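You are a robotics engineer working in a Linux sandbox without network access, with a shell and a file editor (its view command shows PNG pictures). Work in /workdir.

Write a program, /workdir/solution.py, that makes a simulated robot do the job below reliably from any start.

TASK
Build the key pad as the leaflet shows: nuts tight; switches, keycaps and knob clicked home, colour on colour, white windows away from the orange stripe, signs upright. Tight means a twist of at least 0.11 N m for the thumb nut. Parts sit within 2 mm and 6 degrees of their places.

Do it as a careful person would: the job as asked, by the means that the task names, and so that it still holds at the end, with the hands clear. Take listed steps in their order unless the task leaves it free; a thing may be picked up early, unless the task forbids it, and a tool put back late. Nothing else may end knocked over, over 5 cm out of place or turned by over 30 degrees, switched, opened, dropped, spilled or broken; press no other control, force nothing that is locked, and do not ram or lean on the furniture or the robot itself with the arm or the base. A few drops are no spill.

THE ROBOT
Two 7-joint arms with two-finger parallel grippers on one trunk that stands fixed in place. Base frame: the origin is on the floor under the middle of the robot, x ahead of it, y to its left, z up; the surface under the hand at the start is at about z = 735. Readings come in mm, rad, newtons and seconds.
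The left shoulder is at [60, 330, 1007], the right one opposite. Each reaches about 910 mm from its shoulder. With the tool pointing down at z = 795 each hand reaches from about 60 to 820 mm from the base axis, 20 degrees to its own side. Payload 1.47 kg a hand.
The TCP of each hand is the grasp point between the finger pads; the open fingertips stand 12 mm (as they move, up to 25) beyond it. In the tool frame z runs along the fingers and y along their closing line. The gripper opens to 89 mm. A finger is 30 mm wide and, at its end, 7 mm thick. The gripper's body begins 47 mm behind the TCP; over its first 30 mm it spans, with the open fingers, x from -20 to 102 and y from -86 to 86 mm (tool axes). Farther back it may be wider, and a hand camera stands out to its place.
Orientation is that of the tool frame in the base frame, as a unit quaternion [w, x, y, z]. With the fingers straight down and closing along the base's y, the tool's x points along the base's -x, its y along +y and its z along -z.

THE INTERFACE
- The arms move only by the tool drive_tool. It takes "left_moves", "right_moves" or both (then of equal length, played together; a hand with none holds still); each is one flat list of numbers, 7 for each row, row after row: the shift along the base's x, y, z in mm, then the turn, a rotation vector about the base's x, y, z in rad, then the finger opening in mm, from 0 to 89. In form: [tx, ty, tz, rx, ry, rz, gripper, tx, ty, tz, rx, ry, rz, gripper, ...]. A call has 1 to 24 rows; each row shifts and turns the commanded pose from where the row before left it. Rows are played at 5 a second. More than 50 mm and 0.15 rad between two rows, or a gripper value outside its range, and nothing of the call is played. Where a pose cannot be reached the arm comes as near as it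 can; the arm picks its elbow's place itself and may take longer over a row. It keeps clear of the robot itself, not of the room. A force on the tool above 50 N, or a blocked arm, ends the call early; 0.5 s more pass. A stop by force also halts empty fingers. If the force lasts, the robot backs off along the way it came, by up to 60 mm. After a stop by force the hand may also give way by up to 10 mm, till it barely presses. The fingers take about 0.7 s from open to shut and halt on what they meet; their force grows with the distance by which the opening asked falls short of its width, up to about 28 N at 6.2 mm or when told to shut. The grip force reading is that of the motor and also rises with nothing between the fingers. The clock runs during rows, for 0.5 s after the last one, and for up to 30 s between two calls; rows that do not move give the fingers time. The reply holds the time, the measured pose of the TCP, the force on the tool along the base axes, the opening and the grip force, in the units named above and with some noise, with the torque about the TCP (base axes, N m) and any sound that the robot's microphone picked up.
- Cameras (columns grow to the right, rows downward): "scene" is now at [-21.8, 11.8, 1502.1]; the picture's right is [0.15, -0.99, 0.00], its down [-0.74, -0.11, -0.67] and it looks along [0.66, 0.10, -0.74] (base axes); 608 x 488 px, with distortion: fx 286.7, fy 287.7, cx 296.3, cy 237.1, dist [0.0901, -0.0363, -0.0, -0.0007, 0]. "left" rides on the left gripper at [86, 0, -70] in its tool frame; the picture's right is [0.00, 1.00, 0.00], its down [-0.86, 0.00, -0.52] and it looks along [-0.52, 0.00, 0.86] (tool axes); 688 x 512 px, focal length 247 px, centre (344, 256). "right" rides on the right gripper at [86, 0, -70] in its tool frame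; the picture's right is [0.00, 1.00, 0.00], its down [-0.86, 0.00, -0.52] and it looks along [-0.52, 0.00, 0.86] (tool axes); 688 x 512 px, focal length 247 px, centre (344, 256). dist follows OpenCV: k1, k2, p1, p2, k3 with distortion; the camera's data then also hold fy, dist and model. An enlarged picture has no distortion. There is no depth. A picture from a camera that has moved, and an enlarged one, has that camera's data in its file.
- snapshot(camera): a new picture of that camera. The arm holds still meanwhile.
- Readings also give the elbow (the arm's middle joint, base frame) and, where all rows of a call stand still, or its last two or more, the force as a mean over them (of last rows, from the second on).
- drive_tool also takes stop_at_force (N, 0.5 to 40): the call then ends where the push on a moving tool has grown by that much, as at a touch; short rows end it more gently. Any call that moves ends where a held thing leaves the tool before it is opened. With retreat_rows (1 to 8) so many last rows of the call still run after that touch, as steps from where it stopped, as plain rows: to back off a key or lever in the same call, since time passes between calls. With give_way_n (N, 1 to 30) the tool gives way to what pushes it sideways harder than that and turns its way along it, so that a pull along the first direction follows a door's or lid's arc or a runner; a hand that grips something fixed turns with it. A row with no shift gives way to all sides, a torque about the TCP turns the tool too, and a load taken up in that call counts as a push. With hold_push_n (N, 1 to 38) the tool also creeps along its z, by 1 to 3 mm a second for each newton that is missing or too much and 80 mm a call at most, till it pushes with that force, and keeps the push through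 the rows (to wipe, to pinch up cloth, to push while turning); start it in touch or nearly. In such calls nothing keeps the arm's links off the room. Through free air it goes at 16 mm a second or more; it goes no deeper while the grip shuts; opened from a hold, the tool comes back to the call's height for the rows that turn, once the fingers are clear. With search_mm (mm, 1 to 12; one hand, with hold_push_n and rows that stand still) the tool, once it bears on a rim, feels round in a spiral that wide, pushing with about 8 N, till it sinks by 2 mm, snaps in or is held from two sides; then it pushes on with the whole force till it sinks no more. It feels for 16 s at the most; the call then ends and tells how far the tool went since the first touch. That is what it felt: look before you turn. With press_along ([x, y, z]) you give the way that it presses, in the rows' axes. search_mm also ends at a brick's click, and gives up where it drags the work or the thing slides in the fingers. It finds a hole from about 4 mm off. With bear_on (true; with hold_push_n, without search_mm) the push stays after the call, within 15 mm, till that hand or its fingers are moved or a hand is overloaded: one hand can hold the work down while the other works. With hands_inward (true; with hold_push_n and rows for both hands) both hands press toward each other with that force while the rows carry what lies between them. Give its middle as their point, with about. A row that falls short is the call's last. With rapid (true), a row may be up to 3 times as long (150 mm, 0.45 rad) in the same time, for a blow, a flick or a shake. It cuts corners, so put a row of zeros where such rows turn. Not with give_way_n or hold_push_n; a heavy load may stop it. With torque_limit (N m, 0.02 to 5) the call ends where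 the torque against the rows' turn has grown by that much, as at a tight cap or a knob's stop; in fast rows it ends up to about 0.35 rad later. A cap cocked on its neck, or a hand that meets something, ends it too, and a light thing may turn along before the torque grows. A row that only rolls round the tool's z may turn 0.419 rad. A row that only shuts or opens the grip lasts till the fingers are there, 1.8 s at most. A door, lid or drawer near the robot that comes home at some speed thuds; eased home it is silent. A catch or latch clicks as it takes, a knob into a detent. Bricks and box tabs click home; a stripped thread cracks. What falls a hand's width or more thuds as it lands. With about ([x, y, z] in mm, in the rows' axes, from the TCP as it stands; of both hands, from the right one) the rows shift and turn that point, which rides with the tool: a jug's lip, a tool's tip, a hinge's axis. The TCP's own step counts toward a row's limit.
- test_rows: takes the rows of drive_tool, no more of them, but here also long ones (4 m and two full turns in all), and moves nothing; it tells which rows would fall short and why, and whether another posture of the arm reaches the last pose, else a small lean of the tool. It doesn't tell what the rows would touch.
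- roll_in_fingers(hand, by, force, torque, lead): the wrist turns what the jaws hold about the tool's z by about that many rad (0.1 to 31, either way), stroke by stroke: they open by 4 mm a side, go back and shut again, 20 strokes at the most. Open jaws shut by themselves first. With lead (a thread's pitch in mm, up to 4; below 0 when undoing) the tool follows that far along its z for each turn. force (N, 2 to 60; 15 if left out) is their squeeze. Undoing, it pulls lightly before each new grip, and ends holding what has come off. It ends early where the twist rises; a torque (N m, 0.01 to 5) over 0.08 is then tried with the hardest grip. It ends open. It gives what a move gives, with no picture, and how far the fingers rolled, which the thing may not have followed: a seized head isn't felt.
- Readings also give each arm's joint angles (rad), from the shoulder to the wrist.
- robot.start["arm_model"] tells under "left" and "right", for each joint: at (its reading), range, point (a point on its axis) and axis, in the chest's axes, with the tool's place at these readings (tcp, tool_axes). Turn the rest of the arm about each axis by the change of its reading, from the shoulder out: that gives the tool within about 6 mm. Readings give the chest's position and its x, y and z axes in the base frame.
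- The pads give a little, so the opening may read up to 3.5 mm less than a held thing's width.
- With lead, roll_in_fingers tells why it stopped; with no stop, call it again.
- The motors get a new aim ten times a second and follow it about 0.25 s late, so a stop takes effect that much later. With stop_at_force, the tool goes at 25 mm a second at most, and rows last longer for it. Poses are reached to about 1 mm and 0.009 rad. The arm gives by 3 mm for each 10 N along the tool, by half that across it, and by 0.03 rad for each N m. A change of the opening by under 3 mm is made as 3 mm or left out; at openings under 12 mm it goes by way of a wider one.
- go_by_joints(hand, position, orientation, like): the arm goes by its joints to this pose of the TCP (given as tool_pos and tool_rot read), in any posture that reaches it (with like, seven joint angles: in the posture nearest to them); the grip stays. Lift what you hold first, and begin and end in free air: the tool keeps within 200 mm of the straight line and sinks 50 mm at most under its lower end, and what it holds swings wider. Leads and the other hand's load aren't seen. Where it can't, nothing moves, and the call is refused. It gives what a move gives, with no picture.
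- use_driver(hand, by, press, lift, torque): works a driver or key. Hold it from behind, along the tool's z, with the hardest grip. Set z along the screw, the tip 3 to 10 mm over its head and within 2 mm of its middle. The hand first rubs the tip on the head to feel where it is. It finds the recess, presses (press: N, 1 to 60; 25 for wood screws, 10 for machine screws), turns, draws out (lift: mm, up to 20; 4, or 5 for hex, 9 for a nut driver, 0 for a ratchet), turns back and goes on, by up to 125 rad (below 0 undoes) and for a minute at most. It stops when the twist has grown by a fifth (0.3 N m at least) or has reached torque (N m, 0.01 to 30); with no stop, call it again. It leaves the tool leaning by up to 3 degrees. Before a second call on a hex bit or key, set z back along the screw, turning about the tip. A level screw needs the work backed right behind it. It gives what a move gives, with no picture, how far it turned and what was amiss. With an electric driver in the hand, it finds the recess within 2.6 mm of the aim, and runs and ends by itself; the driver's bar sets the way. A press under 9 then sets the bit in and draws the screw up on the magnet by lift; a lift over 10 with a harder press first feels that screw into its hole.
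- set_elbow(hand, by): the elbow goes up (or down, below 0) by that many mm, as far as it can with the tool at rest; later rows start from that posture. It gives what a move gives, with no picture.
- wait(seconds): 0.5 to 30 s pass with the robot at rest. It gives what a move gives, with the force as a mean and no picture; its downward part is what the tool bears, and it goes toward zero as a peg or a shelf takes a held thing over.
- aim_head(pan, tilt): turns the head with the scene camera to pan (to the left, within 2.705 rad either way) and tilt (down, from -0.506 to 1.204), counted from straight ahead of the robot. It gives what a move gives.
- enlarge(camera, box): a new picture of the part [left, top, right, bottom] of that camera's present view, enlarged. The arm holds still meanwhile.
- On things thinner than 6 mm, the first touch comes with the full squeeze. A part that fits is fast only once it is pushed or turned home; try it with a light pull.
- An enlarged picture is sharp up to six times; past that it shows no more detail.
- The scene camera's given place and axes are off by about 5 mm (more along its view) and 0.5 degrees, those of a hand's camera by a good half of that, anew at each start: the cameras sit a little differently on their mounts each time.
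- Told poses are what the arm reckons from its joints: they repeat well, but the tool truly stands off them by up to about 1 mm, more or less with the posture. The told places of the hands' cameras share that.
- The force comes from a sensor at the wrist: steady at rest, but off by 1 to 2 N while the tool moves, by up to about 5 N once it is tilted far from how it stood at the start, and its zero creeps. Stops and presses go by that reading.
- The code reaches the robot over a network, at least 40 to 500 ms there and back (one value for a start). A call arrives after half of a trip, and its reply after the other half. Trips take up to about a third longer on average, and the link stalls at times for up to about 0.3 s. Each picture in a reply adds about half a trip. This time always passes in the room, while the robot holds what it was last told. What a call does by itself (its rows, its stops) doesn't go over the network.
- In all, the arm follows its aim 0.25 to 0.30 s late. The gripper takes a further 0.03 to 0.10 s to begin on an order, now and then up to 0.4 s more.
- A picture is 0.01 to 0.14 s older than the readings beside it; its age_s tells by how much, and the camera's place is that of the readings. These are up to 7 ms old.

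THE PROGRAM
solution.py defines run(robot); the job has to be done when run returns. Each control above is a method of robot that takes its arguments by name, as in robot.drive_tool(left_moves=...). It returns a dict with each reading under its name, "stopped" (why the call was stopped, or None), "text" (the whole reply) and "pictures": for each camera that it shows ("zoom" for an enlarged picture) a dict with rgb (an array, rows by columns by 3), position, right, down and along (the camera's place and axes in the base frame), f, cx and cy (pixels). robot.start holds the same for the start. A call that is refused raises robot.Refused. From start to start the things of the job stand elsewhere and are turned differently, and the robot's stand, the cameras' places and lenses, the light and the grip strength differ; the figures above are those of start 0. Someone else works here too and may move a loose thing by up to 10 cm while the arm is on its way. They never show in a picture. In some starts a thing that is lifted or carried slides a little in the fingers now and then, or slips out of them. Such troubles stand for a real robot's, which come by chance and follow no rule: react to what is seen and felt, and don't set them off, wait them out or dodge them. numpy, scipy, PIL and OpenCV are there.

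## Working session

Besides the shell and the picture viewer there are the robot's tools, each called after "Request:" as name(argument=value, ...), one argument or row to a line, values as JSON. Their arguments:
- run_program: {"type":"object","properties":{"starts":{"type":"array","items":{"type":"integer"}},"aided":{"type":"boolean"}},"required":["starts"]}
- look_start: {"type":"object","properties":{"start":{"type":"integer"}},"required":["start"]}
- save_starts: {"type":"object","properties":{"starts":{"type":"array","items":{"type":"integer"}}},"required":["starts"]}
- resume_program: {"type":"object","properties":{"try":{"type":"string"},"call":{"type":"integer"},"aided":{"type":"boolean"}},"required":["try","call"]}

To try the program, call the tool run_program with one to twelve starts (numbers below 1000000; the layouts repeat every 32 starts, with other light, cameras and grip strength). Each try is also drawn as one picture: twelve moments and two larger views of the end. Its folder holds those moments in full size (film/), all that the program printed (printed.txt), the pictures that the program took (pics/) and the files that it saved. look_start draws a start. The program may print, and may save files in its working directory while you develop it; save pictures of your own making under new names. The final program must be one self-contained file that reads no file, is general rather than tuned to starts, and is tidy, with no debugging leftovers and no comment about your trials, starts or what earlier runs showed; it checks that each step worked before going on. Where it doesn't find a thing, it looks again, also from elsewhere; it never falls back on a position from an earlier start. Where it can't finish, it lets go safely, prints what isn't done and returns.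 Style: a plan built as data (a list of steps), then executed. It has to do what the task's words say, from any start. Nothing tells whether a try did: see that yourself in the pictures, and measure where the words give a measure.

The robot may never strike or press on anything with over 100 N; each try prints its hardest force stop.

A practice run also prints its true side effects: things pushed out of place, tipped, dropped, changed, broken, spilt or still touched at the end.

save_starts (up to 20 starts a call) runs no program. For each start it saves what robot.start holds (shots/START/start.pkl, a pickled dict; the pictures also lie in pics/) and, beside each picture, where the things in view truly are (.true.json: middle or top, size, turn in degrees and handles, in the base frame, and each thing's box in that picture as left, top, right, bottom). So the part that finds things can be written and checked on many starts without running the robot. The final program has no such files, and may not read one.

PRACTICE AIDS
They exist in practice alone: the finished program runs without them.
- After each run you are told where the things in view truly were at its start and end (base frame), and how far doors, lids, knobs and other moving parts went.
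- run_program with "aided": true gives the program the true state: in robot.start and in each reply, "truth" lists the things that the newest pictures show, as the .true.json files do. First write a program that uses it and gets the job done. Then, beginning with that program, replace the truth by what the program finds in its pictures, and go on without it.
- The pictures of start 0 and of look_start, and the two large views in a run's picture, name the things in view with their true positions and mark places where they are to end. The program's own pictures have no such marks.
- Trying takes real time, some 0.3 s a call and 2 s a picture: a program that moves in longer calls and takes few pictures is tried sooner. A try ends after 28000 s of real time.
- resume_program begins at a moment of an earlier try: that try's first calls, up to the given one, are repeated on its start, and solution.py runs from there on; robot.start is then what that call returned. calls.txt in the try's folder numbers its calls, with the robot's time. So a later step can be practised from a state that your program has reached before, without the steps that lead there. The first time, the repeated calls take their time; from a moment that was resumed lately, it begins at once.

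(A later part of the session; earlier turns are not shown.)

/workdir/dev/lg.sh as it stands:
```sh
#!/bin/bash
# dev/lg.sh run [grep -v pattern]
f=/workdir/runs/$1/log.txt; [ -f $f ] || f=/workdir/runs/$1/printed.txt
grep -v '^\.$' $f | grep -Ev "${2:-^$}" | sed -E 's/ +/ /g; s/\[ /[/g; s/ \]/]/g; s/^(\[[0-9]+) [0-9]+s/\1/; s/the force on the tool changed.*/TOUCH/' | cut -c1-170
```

```bash
cd /workdir; cat src/e_things.py; cat src/f_find.py
```

```text
# ---------------------------------------------------------------- the things of the job

TABLE = 735.0
WORK_AREA = np.array([[290.0, -480.0], [1010.0, 760.0]])
LOOSE, TILTING, STANDING = (3, 3, 3, 20, 20, 20), (5, 5, 4, 8, 8, 4), (5, 5, 1, 0.3, 0.3, 4)


@dataclass(frozen=True)
class Hold:
    """A piece of a part that the pads can close on."""
    centre: tuple
    size: tuple
    across: int             # the part's axis along which they close
    bite: tuple             # how far the pads reach past the centre: at least, as wished, at most
    slide: float = 0.0      # how far the centre may move along the part's x
    cost: float = 0.0


@dataclass(frozen=True)
class Seat:
    """How a part goes into its place. Heights count from where it ends up."""
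    floor: float            # of what the fingers must stay above
    entry: float            # at which it first meets its guide
    caught: float           # below which the guide has it
    drop: float             # from which it may be let go
    lean: float             # degrees that the hand may lean there
    firm: float = 99.0      # that the fingertips have to reach down to, for a grip that bears a bump


@dataclass(frozen=True)
class Kind:
    level: float            # height above the table at which it is searched for
    rest: float             # height of its origin, as a rule
    leeway: tuple           # how loosely a first guess holds: mm along and degrees about x, y, z
    symmetry: int = 1       # how often its outline repeats in a turn; 0 if it is round
    colour: float = 1.0     # how much its paint counts beside its edges
    good: float = 0.55      # the least score of a fit that is believed
    holds: tuple = ()
    seat: Seat = None


LEAFLET = Kind(3, 0, (20, 20, 1, 0.5, 0.5, 3))
TRAY = Kind(13, 0, STANDING)
BASE = Kind(18, 0, STANDING, holds=(Hold((0, 0, 8), (31, 72, 12), 1, (1, 5, 6.5), 10),), seat=Seat(0, 3, 12, 1, 25))
BOARD = Kind(17, 16, TILTING, seat=Seat(-5.5, 17, 11, 5, 35),
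             holds=(Hold((0, 0, 0.8), (31, 56, 1.6), 1, (1.8, 4, 5.5), 50),
                    Hold((*SHAFT, 15), (6, 6, 8), 0, (3, 6, 7), cost=25)))
PLATE = Kind(21, 16, TILTING, seat=Seat(0, 15.5, 9.5, 6, 35),
             holds=(Hold((0, 0, 2.5), (31, 56, 4.9), 1, (0.2, 3, 4), 60),))
NUT = Kind(13, 3, LOOSE, 0, 0.4, 0.5, seat=Seat(-4, 8, 6.7, 0.5, 15, 8.5),
           holds=(Hold((0, 0, 8), (18.8, 18.8, 4), 1, (-2, 4, 5.5)), Hold((0, 0, 6), (8, 8, 12), 2, (0, 4, 5), cost=15)))
SWITCH = Kind(13, 10, LOOSE, 4, 1.0, 0.7, seat=Seat(0, 8, 5.5, 4, 20),
              holds=(Hold((0, 0, 0), (15.65, 15.65, 4), 1, (-4.5, 2, 4)), Hold((0, 0, 1.3), (5, 5, 18), 2, (1, 4, 5), cost=20)))
KEYCAP = Kind(13, 3, LOOSE, 4, 1.0, 0.9, seat=Seat(-5.4, 5, 3.1, 1, 12, 6.5),
              holds=(Hold((0, 0, 5), (17.6, 17.6, 4), 1, (-5.2, 3, 4)), Hold((0, 0, 6), (12, 12, 12.2), 2, (0, 4, 5), cost=15)))
KNOB = Kind(20, 3, LOOSE, 0, 0.15, 0.5, seat=Seat(-2.5, 13, 9, 3, 20),
            holds=(Hold((0, 0, 10), (21.6, 21.6, 4), 1, (-2, 5, 7)), Hold((0, 0, 9), (12, 12, 17.4), 2, (0, 4, 5), cost=15)))
IN_FOAM = Seat(-4.5, 3.5, 2.2, 2, 62)
ON_TABLE = Seat(0, 3, 9, 5, 62)


@dataclass(eq=False)
class Thing:
    name: str
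    kind: Kind
    shape: Shape
    place: np.ndarray = None        # on the base
    pose: np.ndarray = None         # where it was last seen
    turn_known: bool = True
    missed_at: np.ndarray = None    # where a close look has just failed to find it

    @property
    def middle(self):
        return apply(self.pose, self.shape.middle)

    def placed(self):
        return Shape(1).add(self.shape, self.pose, edges=False)


def all_things():
    things = [Thing("leaflet", LEAFLET, leaflet_shape()),
              Thing("switch tray", TRAY, tray_shape([(-30, 47.5, 8, 114), (60, 47.5, 8, 114)], True)),
              Thing("keycap tray", TRAY, tray_shape([(-45, 72, 8, 64), (45, 72, 8, 64)], False)),
              Thing("base", BASE, base_shape()),
              Thing("board", BOARD, board_shape(), frame((0, 0, BOARD_SEAT))),
              Thing("plate", PLATE, plate_shape(), frame((0, 0, PLATE_SEAT)))]
    things += [Thing(f"{side} nut", NUT, nut_shape(), frame((*stud, PLATE_TOP)))
               for side, stud in zip(("left", "right"), STUDS)]
    things += [Thing(f"{colour} keycap", KEYCAP, cap_shape(colour), frame((*at, CAP_SEAT))) for colour, at in KEYS.items()]
    things += [Thing(f"{colour} switch", SWITCH, switch_shape(colour), frame((*at, PLATE_TOP))) for colour, at in KEYS.items()]
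    things.append(Thing("knob", KNOB, knob_shape(), frame((*SHAFT, KNOB_SEAT))))
    return {thing.name: thing for thing in things}


# ---------------------------------------------------------------- finding things in pictures

RANDOM = np.random.default_rng(0)
WHITE = np.array([1.1, 1.0, 0.88])      # as it looks when the table has its usual colour
QUARTERS = frame(axes=rot_z(np.arange(4) * 90.0))


def paint_fits(view, poses, shape, looks):
    fits = view.paints[(looks[..., 3].astype(int), *view.cells(apply(poses, looks[..., :3] + shape.middle)))]
    return np.where(looks[..., 4] > 0, fits, -0.5 * np.maximum(fits, 0))


def likeness(thing, poses, views):
    """How well the thing, at each of a stack of poses, explains the paints and edges in the views."""
    shape, total = thing.shape, 0
    for view in views:
        sights = unit(((view.eye - apply(poses, shape.middle))[:, None] @ poses[:, :3, :3])[:, 0])
        aspects, index = np.unique(ASPECT_TREE.query(sights)[1], return_inverse=True)
        looks, edges = (np.array(part, np.float32)[index] for part in zip(*map(shape.aspect, aspects)))
        total += 2 * thing.kind.colour * paint_fits(view, poses, shape, looks).mean(1)
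        total += view.edges_fit(poses, edges[..., :3] + shape.middle, edges[..., 3:])
    return total / len(views)


def shoved(shape, pose, views, screens):
    """The pose, slid and turned a little on the table to where the views show most of the shape's edges."""
    shown = [(view, index[::len(index) // 150 + 1]) for view in views if len(index := view.shown(shape, pose, screens)) > 9]
    if not shown:
        return pose
    steps = np.array(list(product(*[np.linspace(-9, 9, 25)] * 2, [0], [0], [0], np.radians(np.arange(-3, 4)))))
    poses = nudged(pose, steps, shape.points[shown[0][1]].mean(0))
    scores = -0.003 * norm(steps * [1, 1, 1, 1, 1, 150])
    for view, index in shown:
        points = apply(pose, shape.points[index])
        cut = view.around(points.mean(0), norm(points - points.mean(0)).max() + 10, 0.5)
        scores += cut.edges_fit(poses, shape.points[index], shape.tangents[index]) / len(shown)
    return poses[scores.argmax()]


def painted(shape, pose, views):
    """From a close sampling of one pose: how well all its paints fit, and how well its main paint does."""
    looks = np.array([shape.look(unit(apply(inverse(pose), view.eye) - shape.middle), 4000) for view in views])
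    fits = np.array([paint_fits(view, pose, shape, look) for view, look in zip(views, looks)])
    main = (looks[..., 3] == shape.paint) & (looks[..., 4] > 0) & (fits != 0)
    return 2 * fits.mean(), fits[main].sum() / (main.sum() + 50)


def marking(thing, pose, views):
    """How well a sign's shade or a window's lack of colour agrees with the views, up to 1, at each further quarter turn."""
    shape, (points, shades) = thing.shape, thing.shape.face
    shifts = raised(np.array(list(product(np.arange(-3, 4) * 0.25, repeat=2))), 0)
    scores = [np.zeros(4)]
    for view in views:
        eye = apply(inverse(pose), view.eye)
        seen = view.sees(apply(pose, points)) & ~shape.hides(points, eye)
        if seen.mean() > 0.35 and unit(eye)[2] > 0.25:
            tones = view.tone[view.cells(apply(pose, points[seen] + shifts[:, None]))] * np.sqrt(view.balance / WHITE)
            tones = tones.min(-1) / tones.max(-1) if thing.kind is SWITCH else tones.mean(-1)
            tones, wanted = (unit(a - a.mean(1, keepdims=True)) for a in (tones, shades[:, seen]))
            scores.append((tones @ wanted.T).max(0))
    return np.sum(scores, axis=0) / max(len(scores) - 1, 1)


def ruled_out(thing, pose, screens):
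    """Whether the pose lies in the table or, for a small part, under something else or where it was just missed."""
    middle = apply(pose, thing.shape.middle)
    core = middle + raised(circle(0, 0, 10, 4), 1.5)
    buried = any(screen.hides(core, middle + 999 * UP).sum() > 1 for screen in screens)
    missed = thing.missed_at is not None and norm(middle - thing.missed_at) < 12
    return apply(pose, thing.shape.corners)[:, 2].min() < TABLE - 6 or (thing.shape.fine and (buried or missed))


def climb(thing, poses, views, rounds):
    """Lets the likeliest poses climb by random steps. A round is (poses kept, tries for each, step size)."""
    spread, scores = thing.kind.leeway, likeness(thing, poses, views)
    for kept, tries, size in rounds:
        poses = poses[np.argsort(-scores)[:kept]]
        steps = RANDOM.normal(size=(len(poses), tries, 6)) * np.r_[spread[:3], np.radians(spread[3:])] * size
        steps *= RANDOM.uniform(size=(len(poses), tries, 1))
        steps[:, 0] = 0
        tried = nudged(np.repeat(poses, tries, axis=0), steps.reshape(-1, 6), thing.shape.middle)
        scores = likeness(thing, tried, views)
        best = scores.reshape(-1, tries).argmax(1) + tries * np.arange(len(poses))
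        poses, scores = tried[best], scores[best]
    return poses[np.argsort(-scores)]


def tumbled(shape, middle, count, spread):
    """Random poses about a middle, a third of them upright."""
    axes = Rotation.random(count, RANDOM).as_matrix()
    axes[::3] = rot_z(RANDOM.uniform(0, 360, len(axes[::3])))
    return frame(middle + RANDOM.normal(size=(count, 3)) * spread - axes @ shape.middle, axes)


@dataclass
class Fit:
    pose: np.ndarray
    score: float = -1.0
    support: float = 0.0        # the part of the score that comes from its edges
    turn_known: bool = True     # false where no view shows its window or sign clearly


class Finder:
    """Finds things in a set of views, past the other things that are known."""

    def __init__(self, views, things):
        self.views, self.things, self.maps = views, things, {}

    def others(self, thing):
        return [other for other in self.things if other is not thing and other.pose is not None]

    def decoys(self, thing):
        """The corners of what could be taken for the thing: the leaflet's pictures, and all that shows its own paint."""
        covered = PLATE_SEAT + 1 if all(other.kind is not PLATE for other in self.things) else 0
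        return [apply(other.pose, corners) for other in self.others(thing) for corners, _, paint, _ in other.shape.solids
                if (other.kind is LEAFLET and paint == 0) or (paint == thing.shape.paint and paint > WOOD)
                if not (other.kind is BASE and BOARD_SEAT < corners[:, 2].mean() < covered)]

    def overhead(self, area, height, pitch):
        """Paints and edges of all views on one level grid, whose rows run against y."""
        key = area.tobytes(), height, pitch
        if key not in self.maps:
            covers = [apply(thing.pose, thing.shape.solids[-1][0]) for thing in self.things
                      if thing.kind is LEAFLET and thing.pose is not None]
            self.maps, seen = {key: 0}, 0
            for view in self.views:
                top = view.recast(np.diag([1, -1, -1]), np.array([area[0, 0], area[1, 1], height]), pitch,
                                  (area[1] - area[0]) / pitch, covers)
                self.maps[key] += np.concatenate([top.paints.clip(0, out=top.paints), [top.edges.real, top.edges.imag]])
                seen += top.clear
            self.maps[key] /= np.maximum(seen, 1.5)
        return self.maps[key]

    def sweep(self, thing, area, count, floor):
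        """The likeliest upright poses on a floor, with the thing's middle in the area, each with its score."""
        shape, pitch = thing.shape, 1.5 if thing.shape.fine else 3.0
        rim = int(1.1 * shape.radius / pitch) + 2
        wide = area + [[-rim * pitch], [rim * pitch]]
        maps = self.overhead(wide, floor + thing.kind.level, pitch).copy()
        for corners in self.decoys(thing):
            hull = cv2.convexHull(((corners[:, :2] - [wide[0, 0], wide[1, 1]]) * [1, -1] / pitch).astype(np.int32))
            cv2.polylines(cv2.fillConvexPoly(maps[shape.paint], hull, 0), [hull], True, 0, 3)
        looks, edges = shape.aspect(0)
        looks = looks[looks[:, 3] == shape.paint] if shape.fine else looks[::3]
        stress = 8.0 if thing.kind.symmetry == 4 else thing.kind.colour
        yaws = {0: [0], 4: [0, 30, 60], 1: range(0, 360, 5)}[thing.kind.symmetry]
        rows, columns = np.array(maps.shape[1:]) - 2 * rim
        scores = np.zeros((len(yaws), rows, columns), np.float32)
        for score, axes in zip(scores, rot_z(np.array(yaws, float))):
            ways = (unit(edges[:, 3:] @ axes.T) @ [1, -1j, 0]) ** 2 / len(edges)
            cells = np.rint(np.vstack([looks[:, :3], edges[:, :3], edges[:, :3]]) @ axes.T * [1, -1, 0] / pitch).astype(int) + rim
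            layers = np.r_[looks[:, 3], [-2] * len(edges), [-1] * len(edges)].astype(int)
            weights = np.r_[stress * (3 * looks[:, 4] - 1) / len(looks), ways.real, ways.imag].astype(np.float32)
            for (u, v, _), layer, weight in zip(cells, layers, weights):
                score += weight * maps[layer, v:v + rows, u:u + columns]
        found, best = [], scores.max(0)
        for other in self.others(thing):
            if shape.fine and other.shape.fine:
                u, v = (other.middle[:2] - [area[0, 0], area[1, 1]]) * [1, -1] / pitch
                cv2.circle(best, (int(u), int(v)), int(10 / pitch), -9, -1)
        for _ in range(count):
            v, u = np.unravel_index(best.argmax(), best.shape)
            axes = rot_z(float(yaws[scores[:, v, u].argmax()]))
            middle = np.array([area[0, 0] + u * pitch, area[1, 1] - v * pitch, floor + thing.kind.rest + shape.middle[2]])
            found.append((frame(middle - axes @ shape.middle, axes), float(best[v, u])))
            cv2.circle(best, (int(u), int(v)), int(min(shape.radius, 40) / pitch), -9, -1)
        return [(pose, score) for pose, score in found if score > -9]

    def nearby(self, thing, middle):
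        """The views that show the place best, small cuts of them, and what may hide the thing there."""
        shape = thing.shape
        ring = middle + raised(circle(0, 0, shape.radius, 8), 0)
        shown = [view.sees(ring).mean() * np.sqrt(view.scale(middle)) * unit(view.eye - middle)[2] for view in self.views]
        views = [self.views[k] for k in np.argsort(shown)[::-1][:3] if shown[k] > 0.4 * max(shown)]
        reach, pitch = (2.2 * shape.radius, 0.4) if shape.fine else (1.4 * shape.radius, shape.radius / 70)
        screens = [other.placed() for other in self.others(thing) if norm(other.middle - middle) < other.shape.radius + reach]
        covers = [corners for corners in self.decoys(thing) if norm(corners.mean(0) - middle) > 17]
        covers += [solid[0] for screen in screens for solid in screen.solids if solid[0][:, 2].min() > middle[2] + 2]
        cuts = [view.around(middle, reach, max(pitch, 0.8 / view.scale(middle)), covers) for view in views]
        return views, cuts, screens

    def settle(self, thing, pose, sight, leeway=None, axes=np.eye(3)):
        """Fits the edges from a close guess, turns the thing the way its window or sign shows, and rates the fit."""
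        (views, cuts, screens), shape, kind = sight, thing.shape, thing.kind
        reaches = (2, 1.2, 0.8) if shape.fine else (6, 4, 2.5, 1.5, 1)
        pose, support = refine(shape, pose, views, reaches, leeway or kind.leeway, axes, screens=screens)
        marks, turn_known = [0.0], True
        if kind.symmetry == 4:
            marks = marking(thing, pose, views)
            turn_known = marks.max() > max(0.7, np.sort(marks)[-2] + 0.02)
            pose = pose @ QUARTERS[marks.argmax() * (marks.max() > 0.4)]
            pose, support = refine(shape, pose, views, (0.8, 0.5), leeway or kind.leeway, axes, screens=screens)
        if not views or ruled_out(thing, pose, screens):
            return Fit(pose)
        facing = sum(len(shape.seen_edges(apply(inverse(pose), view.eye))) for view in views)
        support *= min(1, 2 * sum(len(view.shown(shape, pose, screens)) for view in views) / facing) if shape.fine else 1
        paint, colour = painted(shape, pose, cuts)
        mark_due = any(marks) and tilt_of(pose) < 55 and (kind is KEYCAP or len(views) > 1)
        mark = 1.5 * (max(marks) - 0.62) if mark_due else 0.4 * max(max(marks) - 0.4, 0)
        return Fit(pose, support + kind.colour * (paint + min(colour, 0)) + mark, support, turn_known)

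    def fit(self, thing, guess):
        """The thing's pose near a rough guess, however it lies."""
        shape, middle = thing.shape, apply(guess, thing.shape.middle)
        sight = _, cuts, _ = self.nearby(thing, middle)
        if not cuts:
            return Fit(guess)
        if shape.fine:
            rough = climb(thing, tumbled(shape, middle, 600, [2.5, 2.5, 5]), cuts, [(20, 15, 1.3), (10, 30, 1)])
            poses = np.concatenate([tumbled(shape, apply(rough[0], shape.middle), 2000, 1), rough, [guess]])
            poses = climb(thing, poses, cuts, [(120, 10, 0.8), (60, 20, 0.6), (30, 30, 0.4), (15, 40, 0.25)])
        else:
            poses = np.array([guess, nudged(guess, np.r_[0, 0, 0, np.pi * guess[:3, 2]], shape.middle)])
            poses = climb(thing, poses.repeat(6, axis=0), cuts, [(12, 25, 2), (12, 25, 1.4), (8, 40, 1), (5, 50, 0.5)])
        apart = [pose for k, pose in enumerate(poses) if all(angle(pose[:3, 2], other[:3, 2]) > 12 for other in poses[:k])]
        return max((self.settle(thing, pose, sight) for pose in apart[:4] + [poses[1], guess]), key=lambda fit: fit.score)

    def search(self, thing, area, guesses):
        """The best fit of the thing at a guess, where it is more readily believed, or anywhere in an area.

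        A small part that is not on the table or in a tray is also searched for as high up as the key pad.
        """
        good, guesses = thing.kind.good, [guess for guess in guesses if guess is not None]
        best = max([Fit(None)] + [self.fit(thing, guess) for guess in guesses], key=lambda fit: fit.score)
        for floor, enough in [(TABLE, good + 0.25), (TABLE + 22, good), (TABLE + 36, good)][:3 if thing.shape.fine else 1]:
            found = self.sweep(thing, area, 10 if thing.shape.fine else 2, floor) if best.score < enough else []
            for pose, promise in found:
                if best.score < good or promise > 0.7 * found[0][1]:
                    best = max(best, self.fit(thing, pose), key=lambda fit: fit.score)
        if best.score > 0 and any(norm(best.pose[:3, 3] - guess[:3, 3]) < 3 and angle(best.pose[:3, 2], guess[:3, 2]) < 10
                                  for guess in guesses[:1]):
            best.score += 0.2
        return best
```

```bash
cd /workdir; cat dev/hook.py; cat dev/r.sh; cat dev/mk.sh; cat dev/core.py
```

```text
# ================================================================ DEV HOOK
import os, pickle, time, traceback
np.set_printoptions(precision=1, suppress=True, linewidth=200)
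class _D: call = 0; t = 0.0; truth = {}; t0 = time.time(); cpu = time.process_time(); step = 0; looks = {}
_print = print
def log(*a):
    with open('log.txt', 'a') as f: _print(f'[{_D.call}]', *a, file=f)
def print(*a): log('!!', *a)
def _ps(T): return 'None' if T is None else f'{T[:3,3]} t{tilt_of(T):.0f} y{yaw_of(T):.0f}'
class _Robot:
    def __init__(s, r): s.r, s.start, s.Refused = r, r.start, r.Refused
    def __getattr__(s, n):
        def f(**k):
            _D.call += 1
            try: o = getattr(s.r, n)(**k)
            except s.r.Refused as e: log('REFUSED', n, str(e)[:200]); raise
            _D.t = o.get('time_s', _D.t)
            for t in o.get('truth', []): _D.truth.setdefault(_D.call, []).append(t)
            if o.get('stopped') or o.get('heard') or 'hold_push_n' in k or n == 'roll_in_fingers':
                a = k.get('hand') or ('left' if 'left_moves' in k else 'right')
                log('  ', n[:5], {q: v for q, v in k.items() if 'moves' not in q and q != 'hand'} if n[0] != 'r' else o.get(a + '_joint angles')[6], o.get(a + '_tool_pos'), 'F', o.get(a + '_wrist_force'), 'w', o.get(a + '_gripper_width'), 'HEARD ' + o['heard'] if o.get('heard') else '', (o.get('stopped') or '')[:62].split('hand): ')[-1], *([l[-130:] for l in o['text'].split('\n') if 'roll' in l or 'search' in l] if n == 'roll_in_fingers' or 'search_mm' in k else []))
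            if n == 'test_rows' and 'every row is in reach' not in o: log('   unreachable', o['text'][:140].replace('\n', ' '))
            return o
        return f
def _ov(tag, v, shape, pose, crop, text=''):
    try:
        idx = shape.seen_edges(apply(inverse(pose), v.eye)); X = apply(pose, shape.points[idx]); u = v.project(X)[v.sees(X)]
        im = v.rgb[..., ::-1].copy(); size = 300
        if crop: m = v.project(apply(pose, shape.middle)); z = size / 2 / (crop * v.scale(apply(pose, shape.middle)))
        else: m, z = v.size / 2, size / v.size[1]
        im = cv2.warpAffine(im, np.array([[z, 0, size / 2 - z * m[0]], [0, z, size / 2 - z * m[1]]]), (size, size), flags=cv2.INTER_AREA); u = (u - m) * z + size / 2
        for q in u: cv2.circle(im, tuple((q * 16).astype(int)), 8, (0, 255, 0), -1, cv2.LINE_AA, 4)
        for c, w in (((0, 0, 0), 3), ((0, 255, 255), 1)): cv2.putText(im, f'{getattr(v,"call",0)} {tag} {text}', (3, 13), 0, .42, c, w)
        cv2.imwrite(f'ov/{getattr(v,"call",0):04d}_{tag}.jpg', im)
    except Exception as e: log('ov failed', e)
def _wrap(cls, name):
    def deco(f):
        real = getattr(cls, name); setattr(cls, name, lambda *a, **k: f(real, *a, **k))
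    return deco
def _true(thing, calls):
    key = {'base': 'key pad base', 'board': 'circuit board', 'plate': 'switch plate', 'knob': 'volume knob', 'left nut': 'thumb nut', 'right nut': 'thumb nut'}.get(thing.name, thing.name.replace(' switch', ' key switch'))
    c = [t for k in calls for t in _D.truth.get(k, []) if t['name'] == key]
    if not c or thing.pose is None: return ''
    t = min(c, key=lambda t: norm(thing.middle - t['centre']))
    return f"| err {thing.middle - t['centre']} true t{t['tilt']} y{t['yaw']}"
@_wrap(Arm, 'look')
def _(real, s, *a):
    v = real(s, *a); v.call = _D.call
    _D.looks[v.call] = dict(arm=s.name, pose=v.pose, f=v.f, centre=v.centre, balance=v.balance, width=s.width, mount=s.mount, load=s.load and s.load.name, grip=s.grip)
    return v
@_wrap(Finder, 'search')
def _(real, s, thing, *a):
    _D.fit = f = real(s, thing, *a); _D.views = s.views; return f
@_wrap(Hands, 'survey')
def _(real, s):
    real(s); log('survey; missing', [t.name for t in s.things.values() if t.pose is None])
@_wrap(Hands, 'locate')
def _(real, s, arm, thing):
    old = thing.middle
    try: real(s, arm, thing)
    finally:
        if hasattr(_D, 'fit') and hasattr(_D.views[0], 'call'):
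            f = _D.fit
            off = np.array(s.offset(thing)) if thing.place is not None and thing.pose is not None else None
            log(f'locate {thing.name} {arm.name[0]} s{f.score:.2f}', 'known' if f.turn_known else 'TURN?', _ps(f.pose), 'moved', apply(f.pose, thing.shape.middle) - old if f.pose is not None else '', f'OFFSET {off}' if off is not None and off[0] < 8 else '', _true(thing, [v.call for v in _D.views]))
            for v in _D.views:
                if f.pose is not None: _ov('loc', v, thing.shape, f.pose, 28 if thing.shape.fine else 100, f'{thing.name} {f.score:.2f}')
@_wrap(Hands, 'choose_grasp')
def _(real, s, arm, thing, offers):
    g, way = real(s, arm, thing, offers); gr = inverse(g.tool) @ thing.pose
    log(f'  grasp worth {g.worth:.0f} w{g.width:.0f}+{g.opening - g.width:.0f} lean {angle(g.tool[:3, 2], -UP):.0f} rel {angle(gr[:3, 2], -UP):.0f} at {gr[:3, 3]} strain {arm.strain(g.tool):.2f} roll {arm.roll(g.tool):.0f} way {len(way)}')
    return g, way
_refine = refine
def refine(shape, pose, views, reaches, *a, **k):
    out, sup = _refine(shape, pose, views, reaches, *a, **k)
    if reaches == (3, 2, 1.2, 0.8):
        log(f'  hover e{sup:.2f} shift', apply(out, shape.middle) - apply(pose, shape.middle)); _ov('hov', views[0], shape, out, 28 if shape.fine else 100, f'{sup:.2f}')
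    _D.support = sup; getattr(_D, 'sups', []).append(round(float(sup), 2))
    return out, sup
@_wrap(Hands, 'refit')
def _(real, s, thing, views, screens, *a):
    old = thing.pose; _D.sups = []
    try: real(s, thing, views, screens, *a)
    finally:
        if len(views) == 1 or thing is s.base or thing.pose is old: log(f'    refit {thing.name} e{_D.sups}', 'NO' if thing.pose is old else thing.pose[:3, 3] - old[:3, 3], f'dyaw {yaw_of(thing.pose) - yaw_of(old):.1f} z {thing.pose[2, 3]:.1f}')
        if len(views) == 1 or thing.pose is old: _ov('host', views[0], thing.shape, thing.pose, 0, f'{_D.support:.2f}')
@_wrap(Finder, 'settle')
def _(real, s, *a, **k):
    f = real(s, *a, **k); pass
    if len(a) > 3: _D.first = f
    return f
@_wrap(Finder, 'fit')
def _(real, s, *a):
    _D.best = real(s, *a); return _D.best
@_wrap(Hands, 'in_hand')
def _(real, s, arm, view):
    old = arm.grip; g = real(s, arm, view); t = arm.load; m = t.shape.middle
    log(f'    in hand w{arm.width} e{_D.first.support:.2f} s{_D.first.score:.2f}/{_D.best.score:.2f}', 'known' if _D.first.turn_known else 'turn?', 'SLID' if arm.grip is not old else 'PRIOR' if g is old else '', apply(g, m) - apply(old, m), np.degrees(rotvec(g[:3, :3] @ old[:3, :3].T)))
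    _ov('hand', view, t.shape, view.pose @ inverse(arm.mount) @ g, 22 if t.shape.fine else 0, f'{_D.first.score:.2f}')
    return g
@_wrap(Hands, 'line_up')
def _(real, s, arm, goal, aim):
    g = real(s, arm, goal, aim); _D.grip = g; log('  lined up', (inverse(goal.pose) @ arm.pose @ g)[:3, 3], f'rise {goal.rise:.1f}'); return g
@_wrap(Hands, 'lower')
def _(real, s, arm, goal):
    _D.grip = arm.grip; real(s, arm, goal)
    log('  lowered on', goal.host.name if goal.host else 'table ' + _ps(goal.pose), (inverse(goal.pose) @ arm.pose @ _D.grip)[:3, 3])
@_wrap(Builder, 'attend')
def _(real, s, thing):
    pickle.dump(dict(call=_D.call, step=_D.step, things={n: (t.pose, t.turn_known) for n, t in s.things.items()}, arms=[(a.mount, a.balance) for a in s.arms], trust=s.trust), open(f'state/{_D.call}.pkl', 'wb'))
    log(f'-- state (cpu {time.process_time() - _D.cpu:.0f} real {time.time() - _D.t0:.0f})', *(a.joints for a in s.arms))
    return real(s, thing)
@_wrap(Hands, 'coax')
def _(real, s, arm, thing):
    log('  nudge', thing.name, _ps(thing.pose)); log('  pushed' if real(s, arm, thing) else '  no push')
@_wrap(Arm, 'unwind')
def _(real, s):
    j = s.joints; real(s); log('  UNWIND', s.name, j, '->', s.joints)
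def run(robot):
    os.makedirs('ov', exist_ok=True); os.makedirs('state', exist_ok=True); robot = _Robot(robot); first = 0
    if RESUME:
        S = pickle.load(open(RESUME, 'rb')); _D.call = S['call']; robot.start = dict(robot.start, **robot.wait(seconds=.5))
    b = Builder(robot)
    if RESUME:
        first, b.outdated = S['step'], False
        for a, (m, bal) in zip(b.arms, S['arms']): a.mount, a.balance = m, bal
        for _a, n in PLAN:
            if n not in S['things'] and n in b.things: t = b.things.pop(n); b.base.shape.add(t.shape, t.place).done()
        for n, (p, k) in S['things'].items(): b.things[n].pose, b.things[n].turn_known = p, k
    try:
        for _D.step in range(first, min(LAST, len(PLAN))):
            if _D.step in SKIP: continue
            log('==== STEP', _D.step, PLAN[_D.step][1])
            if not b.carry_out(*PLAN[_D.step]): log('FAILED at', PLAN[_D.step][1]); break
        else: log('ALL DONE')
        b.finish()
    except Exception: log(traceback.format_exc()); _print('CRASH', traceback.format_exc()[-150:])
    finally:
        pickle.dump(_D.looks, open('looks.pkl', 'wb')); pickle.dump(_D.truth, open('truth.pkl', 'wb'))
        _print(f'end at {_D.t:.0f}s step {_D.step} cpu {time.process_time() - _D.cpu:.0f} real {time.time() - _D.t0:.0f}')
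r () 
{ 
    dev/lg.sh $1 "$4" | awk -F'[][]' -v a=$2 -v b=$3 '$2>=a && $2<=b'
}
st () 
{ 
    dev/lg.sh $1 "$3" | awk -v n="$2" '/==== STEP/{p=($4==n)} p'
}
#!/bin/bash
# dev/mk.sh LAST [resume state file]  -> solution.py with the dev hook
cd /workdir; { cat src/[a-z]_*.py; echo; echo "LAST, RESUME, SKIP = ${1:-99}, '${2:-}', [$SKIP]"; cat dev/hook.py ${EXTRA:-}; true; } > solution.py; python -m pyflakes solution.py 2>/dev/null | grep -v "redefinition"; python -c "import ast;ast.parse(open('solution.py').read())"
import sys,glob,os,pickle,json,time; sys.path.insert(0,'/workdir/dev')
for _f in sorted(glob.glob('/workdir/src/[a-z]_*.py')): exec(compile(open(_f).read(),_f,'exec'))
from ba import load as _load
np.set_printoptions(precision=2,suppress=True,linewidth=170)
class FakeRobot: start=pickle.load(open('/workdir/shots/0/start.pkl','rb'))
def pic(c): return dict(rgb=c['rgb'],position=c['p'],right=c['R'][:,0],down=c['R'][:,1],along=c['R'][:,2],f=c['f'],cx=c['cx'],cy=c['cy'])
_arms={}
def darm(d,n):
    if (d,n) not in _arms:
        a=Arm(FakeRobot,{'L':'left','R':'right'}[n]); a.width=88.7
        a.calibrate([pic(_load(f'{d}/G{n}89_{k}')) for k in(-1,1)]); a.balance=colour_balance([a.view(pic(_load(f'{d}/{n}00a')))]); _arms[d,n]=a
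    return _arms[d,n]
def dviews(d,pat):
    out=[]
    for f in sorted(glob.glob(f'{d}/{pat}.png')):
        c=_load(f[:-4]); n=os.path.basename(f); a=darm(d,n[0]); a.width=c['tool'][2]; v=a.view(pic(c)); v.name=n[:-4]; out.append(v)
    return out
def spics(d):
    S=pickle.load(open(d+'/survey.pkl','rb'))
    return {n:[dict(p,rgb=cv2.imdecode(p['rgb'],1)) for p in s['pics']] for n,s in S.items()}
def sviews(d):
    out=[]
    for n,pics in spics(d).items():
        a=Arm(FakeRobot,n); a.width=88.7; a.calibrate(pics); out+=[a.view(p) for p in pics]
    return out
PAL=np.array([(0,0,0),(230,230,230),(50,50,50),(128,128,128),(100,140,170),(0,110,110),(0,0,255),(0,120,255),(0,230,230),(0,200,0),(255,0,0),(200,0,150),(200,150,255)],np.uint8)
def labels(v):
    p=v.paints.copy(); p[3]=-100; p[0]=-.6; return PAL[p.argmax(0)]*v.clear[...,None]
def draw(v,shape,pose,crop=None,size=240,text=None,im=None,colour=(0,255,0)):
    idx=shape.seen_edges(apply(inverse(pose),v.eye)); X=apply(pose,shape.points[idx]); u=v.project(X)[v.sees(X)]
    im=v.rgb[...,::-1].copy() if im is None else im
    if crop:
        m=v.project(apply(pose,shape.middle)); r=crop*v.scale(apply(pose,shape.middle)); z=size/2/r
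        im=cv2.warpAffine(im,np.array([[z,0,size/2-z*m[0]],[0,z,size/2-z*m[1]]]),(size,size),flags=cv2.INTER_CUBIC); u=(u-m)*z+size/2
    for q in u: cv2.circle(im,tuple((q*16).astype(int)),9,colour,-1,cv2.LINE_AA,4)
    if text: put(im,text)
    return im
def put(im,text,at=(3,13)): cv2.putText(im,text,at,0,.42,(0,0,0),3); cv2.putText(im,text,at,0,.42,(0,255,255),1)
def sheet(ims,cols,out='/tmp/a.png'):
    ims=list(ims)+[ims[0]*0]*(-len(ims)%cols); cv2.imwrite(out,np.vstack([np.hstack(ims[k:k+cols]) for k in range(0,len(ims),cols)]))
_k=lambda d:int(d.split('start')[1])
DATA=sorted(glob.glob('/workdir/runs/009_*')+glob.glob('/workdir/runs/010_*'),key=_k)
SURV=sorted(glob.glob('/workdir/runs/015_*'),key=_k)
def pose_str(T): return f'{T[:3,3].round(1)} tilt {tilt_of(T):.1f} yaw {yaw_of(T):.1f}'
def rview(d,call):
    """the View of a logged look, by call number (also .info)"""
    d=glob.glob(f'/workdir/runs/{d}')[0] if not d.startswith('/') else d
    L=pickle.load(open(d+'/looks.pkl','rb')); files=sorted(glob.glob(d+'/pics/*_zoom.png'),key=lambda f:int(os.path.basename(f).split('_')[0]))
    calls=[int(l.split()[0]) for l in open(d+'/calls.txt') if 'enlarge' in l][-len(files):]
    i=L[call]; tool=i['pose']@inverse(i['mount'])
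    v=View(cv2.imread(files[calls.index(call)])[...,::-1].copy(),i['pose'],i['f'],i['centre'],i['balance'],[apply(tool,c) for c in hand_covers(i['width'])]); v.info=i; v.tool=tool; v.call=call
    return v
import re
def rstate(d,call):
    """things as known at the last saved state before this call"""
    d=glob.glob(f'/workdir/runs/{d}')[0]; k=max(c for c in (int(os.path.basename(f)[:-4]) for f in glob.glob(d+'/state/*.pkl')) if c<=call)
    S=pickle.load(open(f'{d}/state/{k}.pkl','rb')); T=all_things()
    for _a,n in PLAN:
        if n not in S['things'] and n in T: t=T.pop(n); T['base'].shape.add(t.shape,t.place)
    T['base'].shape.done()
    for n,(p,kn) in S['things'].items(): T[n].pose,T[n].turn_known=p,kn
    return T
def rsurvey(d,call):
    """the views of the survey that ended at this call"""
    d=glob.glob(f'/workdir/runs/{d}')[0]; files=sorted(glob.glob(d+'/pics/*_zoom.png'),key=lambda f:int(os.path.basename(f).split('_')[0]))
    calls=[int(l.split()[0]) for l in open(d+'/calls.txt') if 'enlarge' in l][-len(files):]
    fs=[f for f,c in zip(files,calls) if c<=call][-20:]; S=pickle.load(open(glob.glob(d+'/state/*.pkl')[0],'rb'))
    P=[dict(json.load(open(f[:-3]+'json')),rgb=cv2.imread(f)[...,::-1]) for f in fs]
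    P=[dict(P[k],rgb=np.vstack([np.hstack([P[k+2*i+j]['rgb'] for j in(0,1)]) for i in(0,1)])) for k in range(0,20,4)]
    out=[]
    for p,n in zip(P,[0,0,0,1,1] if P[0]['position'][1]>400 else [1,1,0,0,0]):
        a=Arm(FakeRobot,'left'); a.width=88.7; a.mount,a.balance=S['arms'][n]; out.append(a.view(p))
    return out
```

```bash
cd /workdir; cat src/d_view.py; grep -n "def base_shape" -A22 src/c_models.py
```

```text
# ---------------------------------------------------------------- pictures

def chroma(rgb):
    """Hue (degrees), saturation and brightness."""
    red, green, blue = np.moveaxis(rgb, -1, 0)
    bright = rgb.max(-1)
    a, b = (red - (green + blue) / 2) / (bright + 12), 0.866 * (green - blue) / (bright + 12)
    return np.degrees(np.arctan2(b, a)), np.hypot(a, b), bright


def colour_balance(views):
    """The gains that give the wooden table in these views its usual colour."""
    rgb = np.vstack([view.rgb[view.clear > 0][::7] for view in views]).astype(np.float32)
    hue, saturation, bright = chroma(rgb)
    wood = np.median(rgb[(np.abs(hue - 33) < 12) & (np.abs(saturation - 0.52) < 0.17) & (bright > 60)], axis=0)
    return (np.array([1.4, 1.0, 0.52]) * wood[1] / wood).astype(np.float32)


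class View:
    """A picture with the camera's true place, and with a mask of where nothing stands in the way."""

    def __init__(self, rgb, pose, f, centre, balance=1.0, covers=()):
        self.rgb, self.pose, self.eye, self.balance = rgb, pose, pose[:3, 3], balance
        self.f, self.centre, self.size = f, np.asarray(centre, float), np.array(rgb.shape[1::-1])
        self.clear = np.zeros(rgb.shape[:2], np.uint8)
        self.clear[2:-2, 2:-2] = 1
        for corners in covers:
            self.cover(corners)

    def cover(self, corners):
        outline = np.clip(self.project(corners), -2e4, 2e4).astype(np.int32)
        cv2.fillConvexPoly(self.clear, cv2.convexHull(outline), 0)

    def recast(self, axes, corner, pitch, size, covers=()):
        """The picture on a grid in a plane: the first two axes, from a corner point, at a pitch in mm."""
        local = (corner - self.eye) @ axes
        f, centre = local[2] / pitch, -local[:2] / pitch
        lenses = [np.array([[k, 0, c[0]], [0, k, c[1]], [0, 0, 1]]) for k, c in ((self.f, self.centre), (f, centre))]
        warp, size = lenses[1] @ axes.T @ self.pose[:3, :3] @ inverse(lenses[0]), tuple(int(n) for n in size)
        shrink = pitch * self.scale(corner + axes[:, :2] @ size * pitch / 2)
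        rgb = cv2.GaussianBlur(self.rgb, (0, 0), 0.4 * min(shrink, 20)) if shrink > 1.3 else self.rgb
        view = View(cv2.warpPerspective(rgb, warp, size, borderMode=cv2.BORDER_REPLICATE),
                    frame(self.eye, axes), f, centre, self.balance, covers)
        view.clear &= cv2.warpPerspective(self.clear, warp, size, flags=cv2.INTER_NEAREST)
        return view

    def around(self, point, radius, pitch, covers=()):
        axes = rot(swing(self.pose[:3, 2], point - self.eye)) @ self.pose[:3, :3]
        return self.recast(axes, point - axes @ [radius, radius, 0], pitch, [2 * radius / pitch] * 2, covers)

    @cached_property
    def tone(self):
        return cv2.GaussianBlur(np.sqrt(self.rgb.astype(np.float32) + 4) * 16, (0, 0), 0.9)

    @cached_property
    def paints(self):
        """How strongly each pixel speaks for each of the PAINTS rather than for the background, from -1 to 1."""
        hue, saturation, bright = chroma(cv2.GaussianBlur(self.rgb.astype(np.float32), (0, 0), 0.5) * self.balance)
        blur = 1 + np.square(25 / (bright + 1))
        off_grey = np.square(saturation) + 0.03 - 0.34 * saturation * np.cos(np.radians(hue - 42))
        layers = np.zeros((len(PAINTS), *bright.shape), np.float32)
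        layers[GREY] = np.exp(-0.5 * off_grey / 0.11 ** 2 / blur)
        for k, (h, dh, s, ds) in enumerate(TINTS.values(), WOOD):
            layers[k] = np.exp(-0.5 * (np.square(wrap(hue - h) / dh) + np.square((saturation - s) / ds)) / blur)
        layers /= layers.sum(0) + 0.03
        light = np.clip((bright - 55) / 40, 0, 1)
        layers[0], layers[LIGHT], layers[DARK] = 0.15, layers[GREY] * light, np.maximum(layers[GREY], bright < 35) * (1 - light)
        for k, layer in enumerate(layers):
            usual = max(cv2.mean(layer, self.clear)[0] * (k <= WOOD), 0.15)
            layer[:] = np.log(0.85 * layer / usual + 0.15) / 1.9 * self.clear
        return layers

    @cached_property
    def edges(self):
        """The edge at each pixel as a complex number: its clearness, turned by twice its direction."""
        slope = cv2.Sobel(self.tone, -1, 0, 1) - 1j * cv2.Sobel(self.tone, -1, 1, 0)
        field = (slope ** 2).sum(2) / ((np.abs(slope) ** 2).sum(2) + 30 ** 2) * cv2.erode(self.clear, np.ones((3, 3)))
        return cv2.GaussianBlur(field.real, (0, 0), 0.8) + 1j * cv2.GaussianBlur(field.imag, (0, 0), 0.8)

    def project(self, points):
        local = (points - self.eye) @ self.pose[:3, :3]
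        return local[..., :2] / np.maximum(local[..., 2:], 1.0) * self.f + self.centre

    def scale(self, point):
        """Pixels to the mm at a point."""
        return self.f / max((point - self.eye) @ self.pose[:3, 2], 1.0)

    def cells(self, points):
        cell = np.clip(np.rint(self.project(points)), 0, self.size - 1).astype(int)
        return cell[..., 1], cell[..., 0]

    def sees(self, points):
        return self.clear[self.cells(points)] > 0

    def edges_fit(self, poses, points, tangents):
        """How well the picture's edges run along the tangents at these points, for each of a stack of poses."""
        ways = unit(self.project(apply(poses, points + tangents)) - self.project(apply(poses, points)))
        return (self.edges[self.cells(apply(poses, points))] * (ways @ [1, -1j]) ** 2).real.mean(1)

    def shown(self, shape, pose, screens):
        """Which of the shape's edge points are in view."""
        index = shape.seen_edges(apply(inverse(pose), self.eye))
        index = index[self.sees(apply(pose, shape.points[index]))]
        for screen in screens:
            index = index[~screen.hides(apply(pose, shape.points[index]), self.eye)]
        return index

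    def trace(self, shape, pose, reach, slip, screens):
        """The picture's edges within reach (mm) of the shape's: points, pixels, normals, strengths."""
        index = self.shown(shape, pose, screens)
        points = apply(pose, shape.points[index])
        if len(index) < 4:
            return index[:0], np.zeros((0, 2)), np.zeros((0, 2)), np.zeros(0)
        scale, pixels = self.scale(points.mean(0)), self.project(points)
        along = unit(self.project(points + 0.01 * shape.tangents[index] @ pose[:3, :3].T) - pixels)
        normals, pixels = along[:, ::-1] * [1, -1], pixels + slip * scale
        span = max(2, round(reach * scale))
        steps = np.arange(-span - 2, span + 3)
        grid = (pixels[:, None, None] + normals[:, None, None] * steps[:, None, None]
                + along[:, None, None] * np.array([[-1.5], [0], [1.5]])).reshape(len(index), -1, 2).astype(np.float32)
        tones = cv2.remap(self.tone, grid, None, cv2.INTER_LINEAR, borderMode=cv2.BORDER_REPLICATE)
        tones = tones.reshape(len(index), len(steps), 3, 3)
        rise = norm((tones[:, 2:] - tones[:, :-2]).mean(2))
        before, here, after = rise[:, :-2], rise[:, 1:-1], rise[:, 2:]
        peaks = (here >= before) & (here > after) & (here > 4)
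        best = np.where(peaks, np.sqrt(here) * np.exp(-(steps[2:-2] / span) ** 2), 0).argmax(1)
        pick = np.arange(len(index)), best
        bend = np.minimum(before[pick] - 2 * here[pick] + after[pick], -1e-6)
        offset = steps[best + 2] + np.clip(0.5 * (before[pick] - after[pick]) / bend, -1, 1)
        return index, pixels + normals * offset[:, None], normals, np.minimum(here[pick] / 15, 1) * peaks[pick]


# ---------------------------------------------------------------- fitting

def nudged(pose, step, pivot):
    """The pose shifted by step[:3] and turned by step[3:] about one of its own points."""
    axes = rot(step[..., 3:]) @ pose[..., :3, :3]
    return frame(apply(pose, pivot) + step[..., :3] - axes @ pivot, axes)


def refine(shape, pose, views, reaches, leeway, axes=np.eye(3), slip=0.4, screens=()):
    """Fits a pose to the edges in the views. Gives the pose and the share of its edges that were found.

    leeway tells how far it may stray along (mm) and about (degrees) the given axes. Each view may slip
    a little on its own, as the arm's readings do, and the shape may swell by about a tenth of a mm.
    screens are things that may hide it.
    """
    count = len(views)
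    spreads = np.r_[leeway[:3], np.radians(leeway[3:]), max(0.08 / shape.radius, 0.002), [slip if count > 1 else 1e-3] * 2 * count]
    prior = np.diag(1 / spreads)
    prior[:6, :6] = prior[:6, :6] @ np.kron(np.eye(2), axes.T)
    state, start, found, total = np.zeros(len(prior)), pose, 0.0, 0.0
    for reach in reaches:
        traces = [view.trace(shape, pose, reach, state[7 + 2 * k:9 + 2 * k], screens) for k, view in enumerate(views)]
        for _ in range(3):
            lhs = prior.T @ prior
            rhs, found, total = -lhs @ state, 0.0, 0.0
            for k, (view, (index, pixels, normals, strengths)) in enumerate(zip(views, traces)):
                if len(index) == 0:
                    continue
                points = apply(pose, shape.points[index])
                scale, now, arms = view.scale(points.mean(0)), view.project(points), points - apply(pose, shape.middle)
                pull = np.c_[normals, -dot(normals, now - view.centre) / view.f] @ view.pose[:3, :3].T
                pull *= (view.f / scale / ((points - view.eye) @ view.pose[:3, 2]))[:, None]
                rows = np.zeros((len(index), len(state)))
                rows[:, :7] = np.c_[pull, np.cross(arms, pull), dot(arms, pull)]
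                rows[:, 7 + 2 * k:9 + 2 * k] = normals
                miss = dot(pixels - now, normals) / scale - rows[:, 6:] @ state[6:]
                noise = np.hypot(0.15, 0.6 / scale)
                trust = shape.weights[index] * strengths
                weights = trust / (1 + (miss / max(reach / 3, noise)) ** 2) ** 2 / (2 * noise) ** 2
                lhs, rhs = lhs + rows.T @ (rows * weights[:, None]), rhs + rows.T @ (weights * miss)
                found += trust @ np.exp(-0.5 * (miss / (1.5 * noise)) ** 2)
                total += shape.weights[index].sum()
            state += np.linalg.solve(lhs, rhs)
            pose = nudged(start, state[:6], shape.middle)
    return pose, found / max(total, 12.0)


82:def base_shape():
83-    s = Shape(2.5, "dark").slab(rectangle(0, 0, 175.5, 71.8), 0, 14.4, "dark", 0.15)
84-    s.mark(rectangle(0, -32.8, 160.3, 4.4), 14.4, "orange", 1.5).slab(rectangle(0, 0, 120, 9), 14.4, BOARD_SEAT, "dark")
85-    for stud in STUDS:
86-        s.barrel([(13.7, 14.4), (13.7, BOARD_SEAT)], "brass", stud)
87-        s.barrel([(5.1, BOARD_SEAT), (5.1, 32.3), (3.2, 34.2)], "grey", stud, 16)
88-    return s.done()
89-
90-
91-def tray_shape(rails, foam):
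92-    s = Shape(5.0, "light").slab(rectangle(0, 0, 202, 232), 0, TRAY_FLOOR, "light", 0)
93-    for sx, sy in product((-1, 1), repeat=2):
94-        s.slab(rectangle(0, 0, 3, 15) @ rot_z(-45 * sx * sy)[:2, :2] + (99 * sx, 114 * sy), 0, 13, "light", 0)
95-    for side in (-1, 1):
96-        s.slab(rectangle(102.6 * side, 0, 3, 218), 0, 13, "light").slab(rectangle(0, 117.6 * side, 188, 3), 0, 13, "light")
97-    for rail in rails:
98-        s.slab(rectangle(*rail), TRAY_FLOOR, 16, "dark")
99-    if foam:
100-        s.slab(rectangle(0, -60, 159.3, 74.8), TRAY_FLOOR, FOAM_TOP, "dark")
101-        for hole in FOAM_HOLES:
102-            s.mark(circle(*hole, 4.7, 12), FOAM_TOP, "any", 0.5)
103-    return s.done()
104-
```

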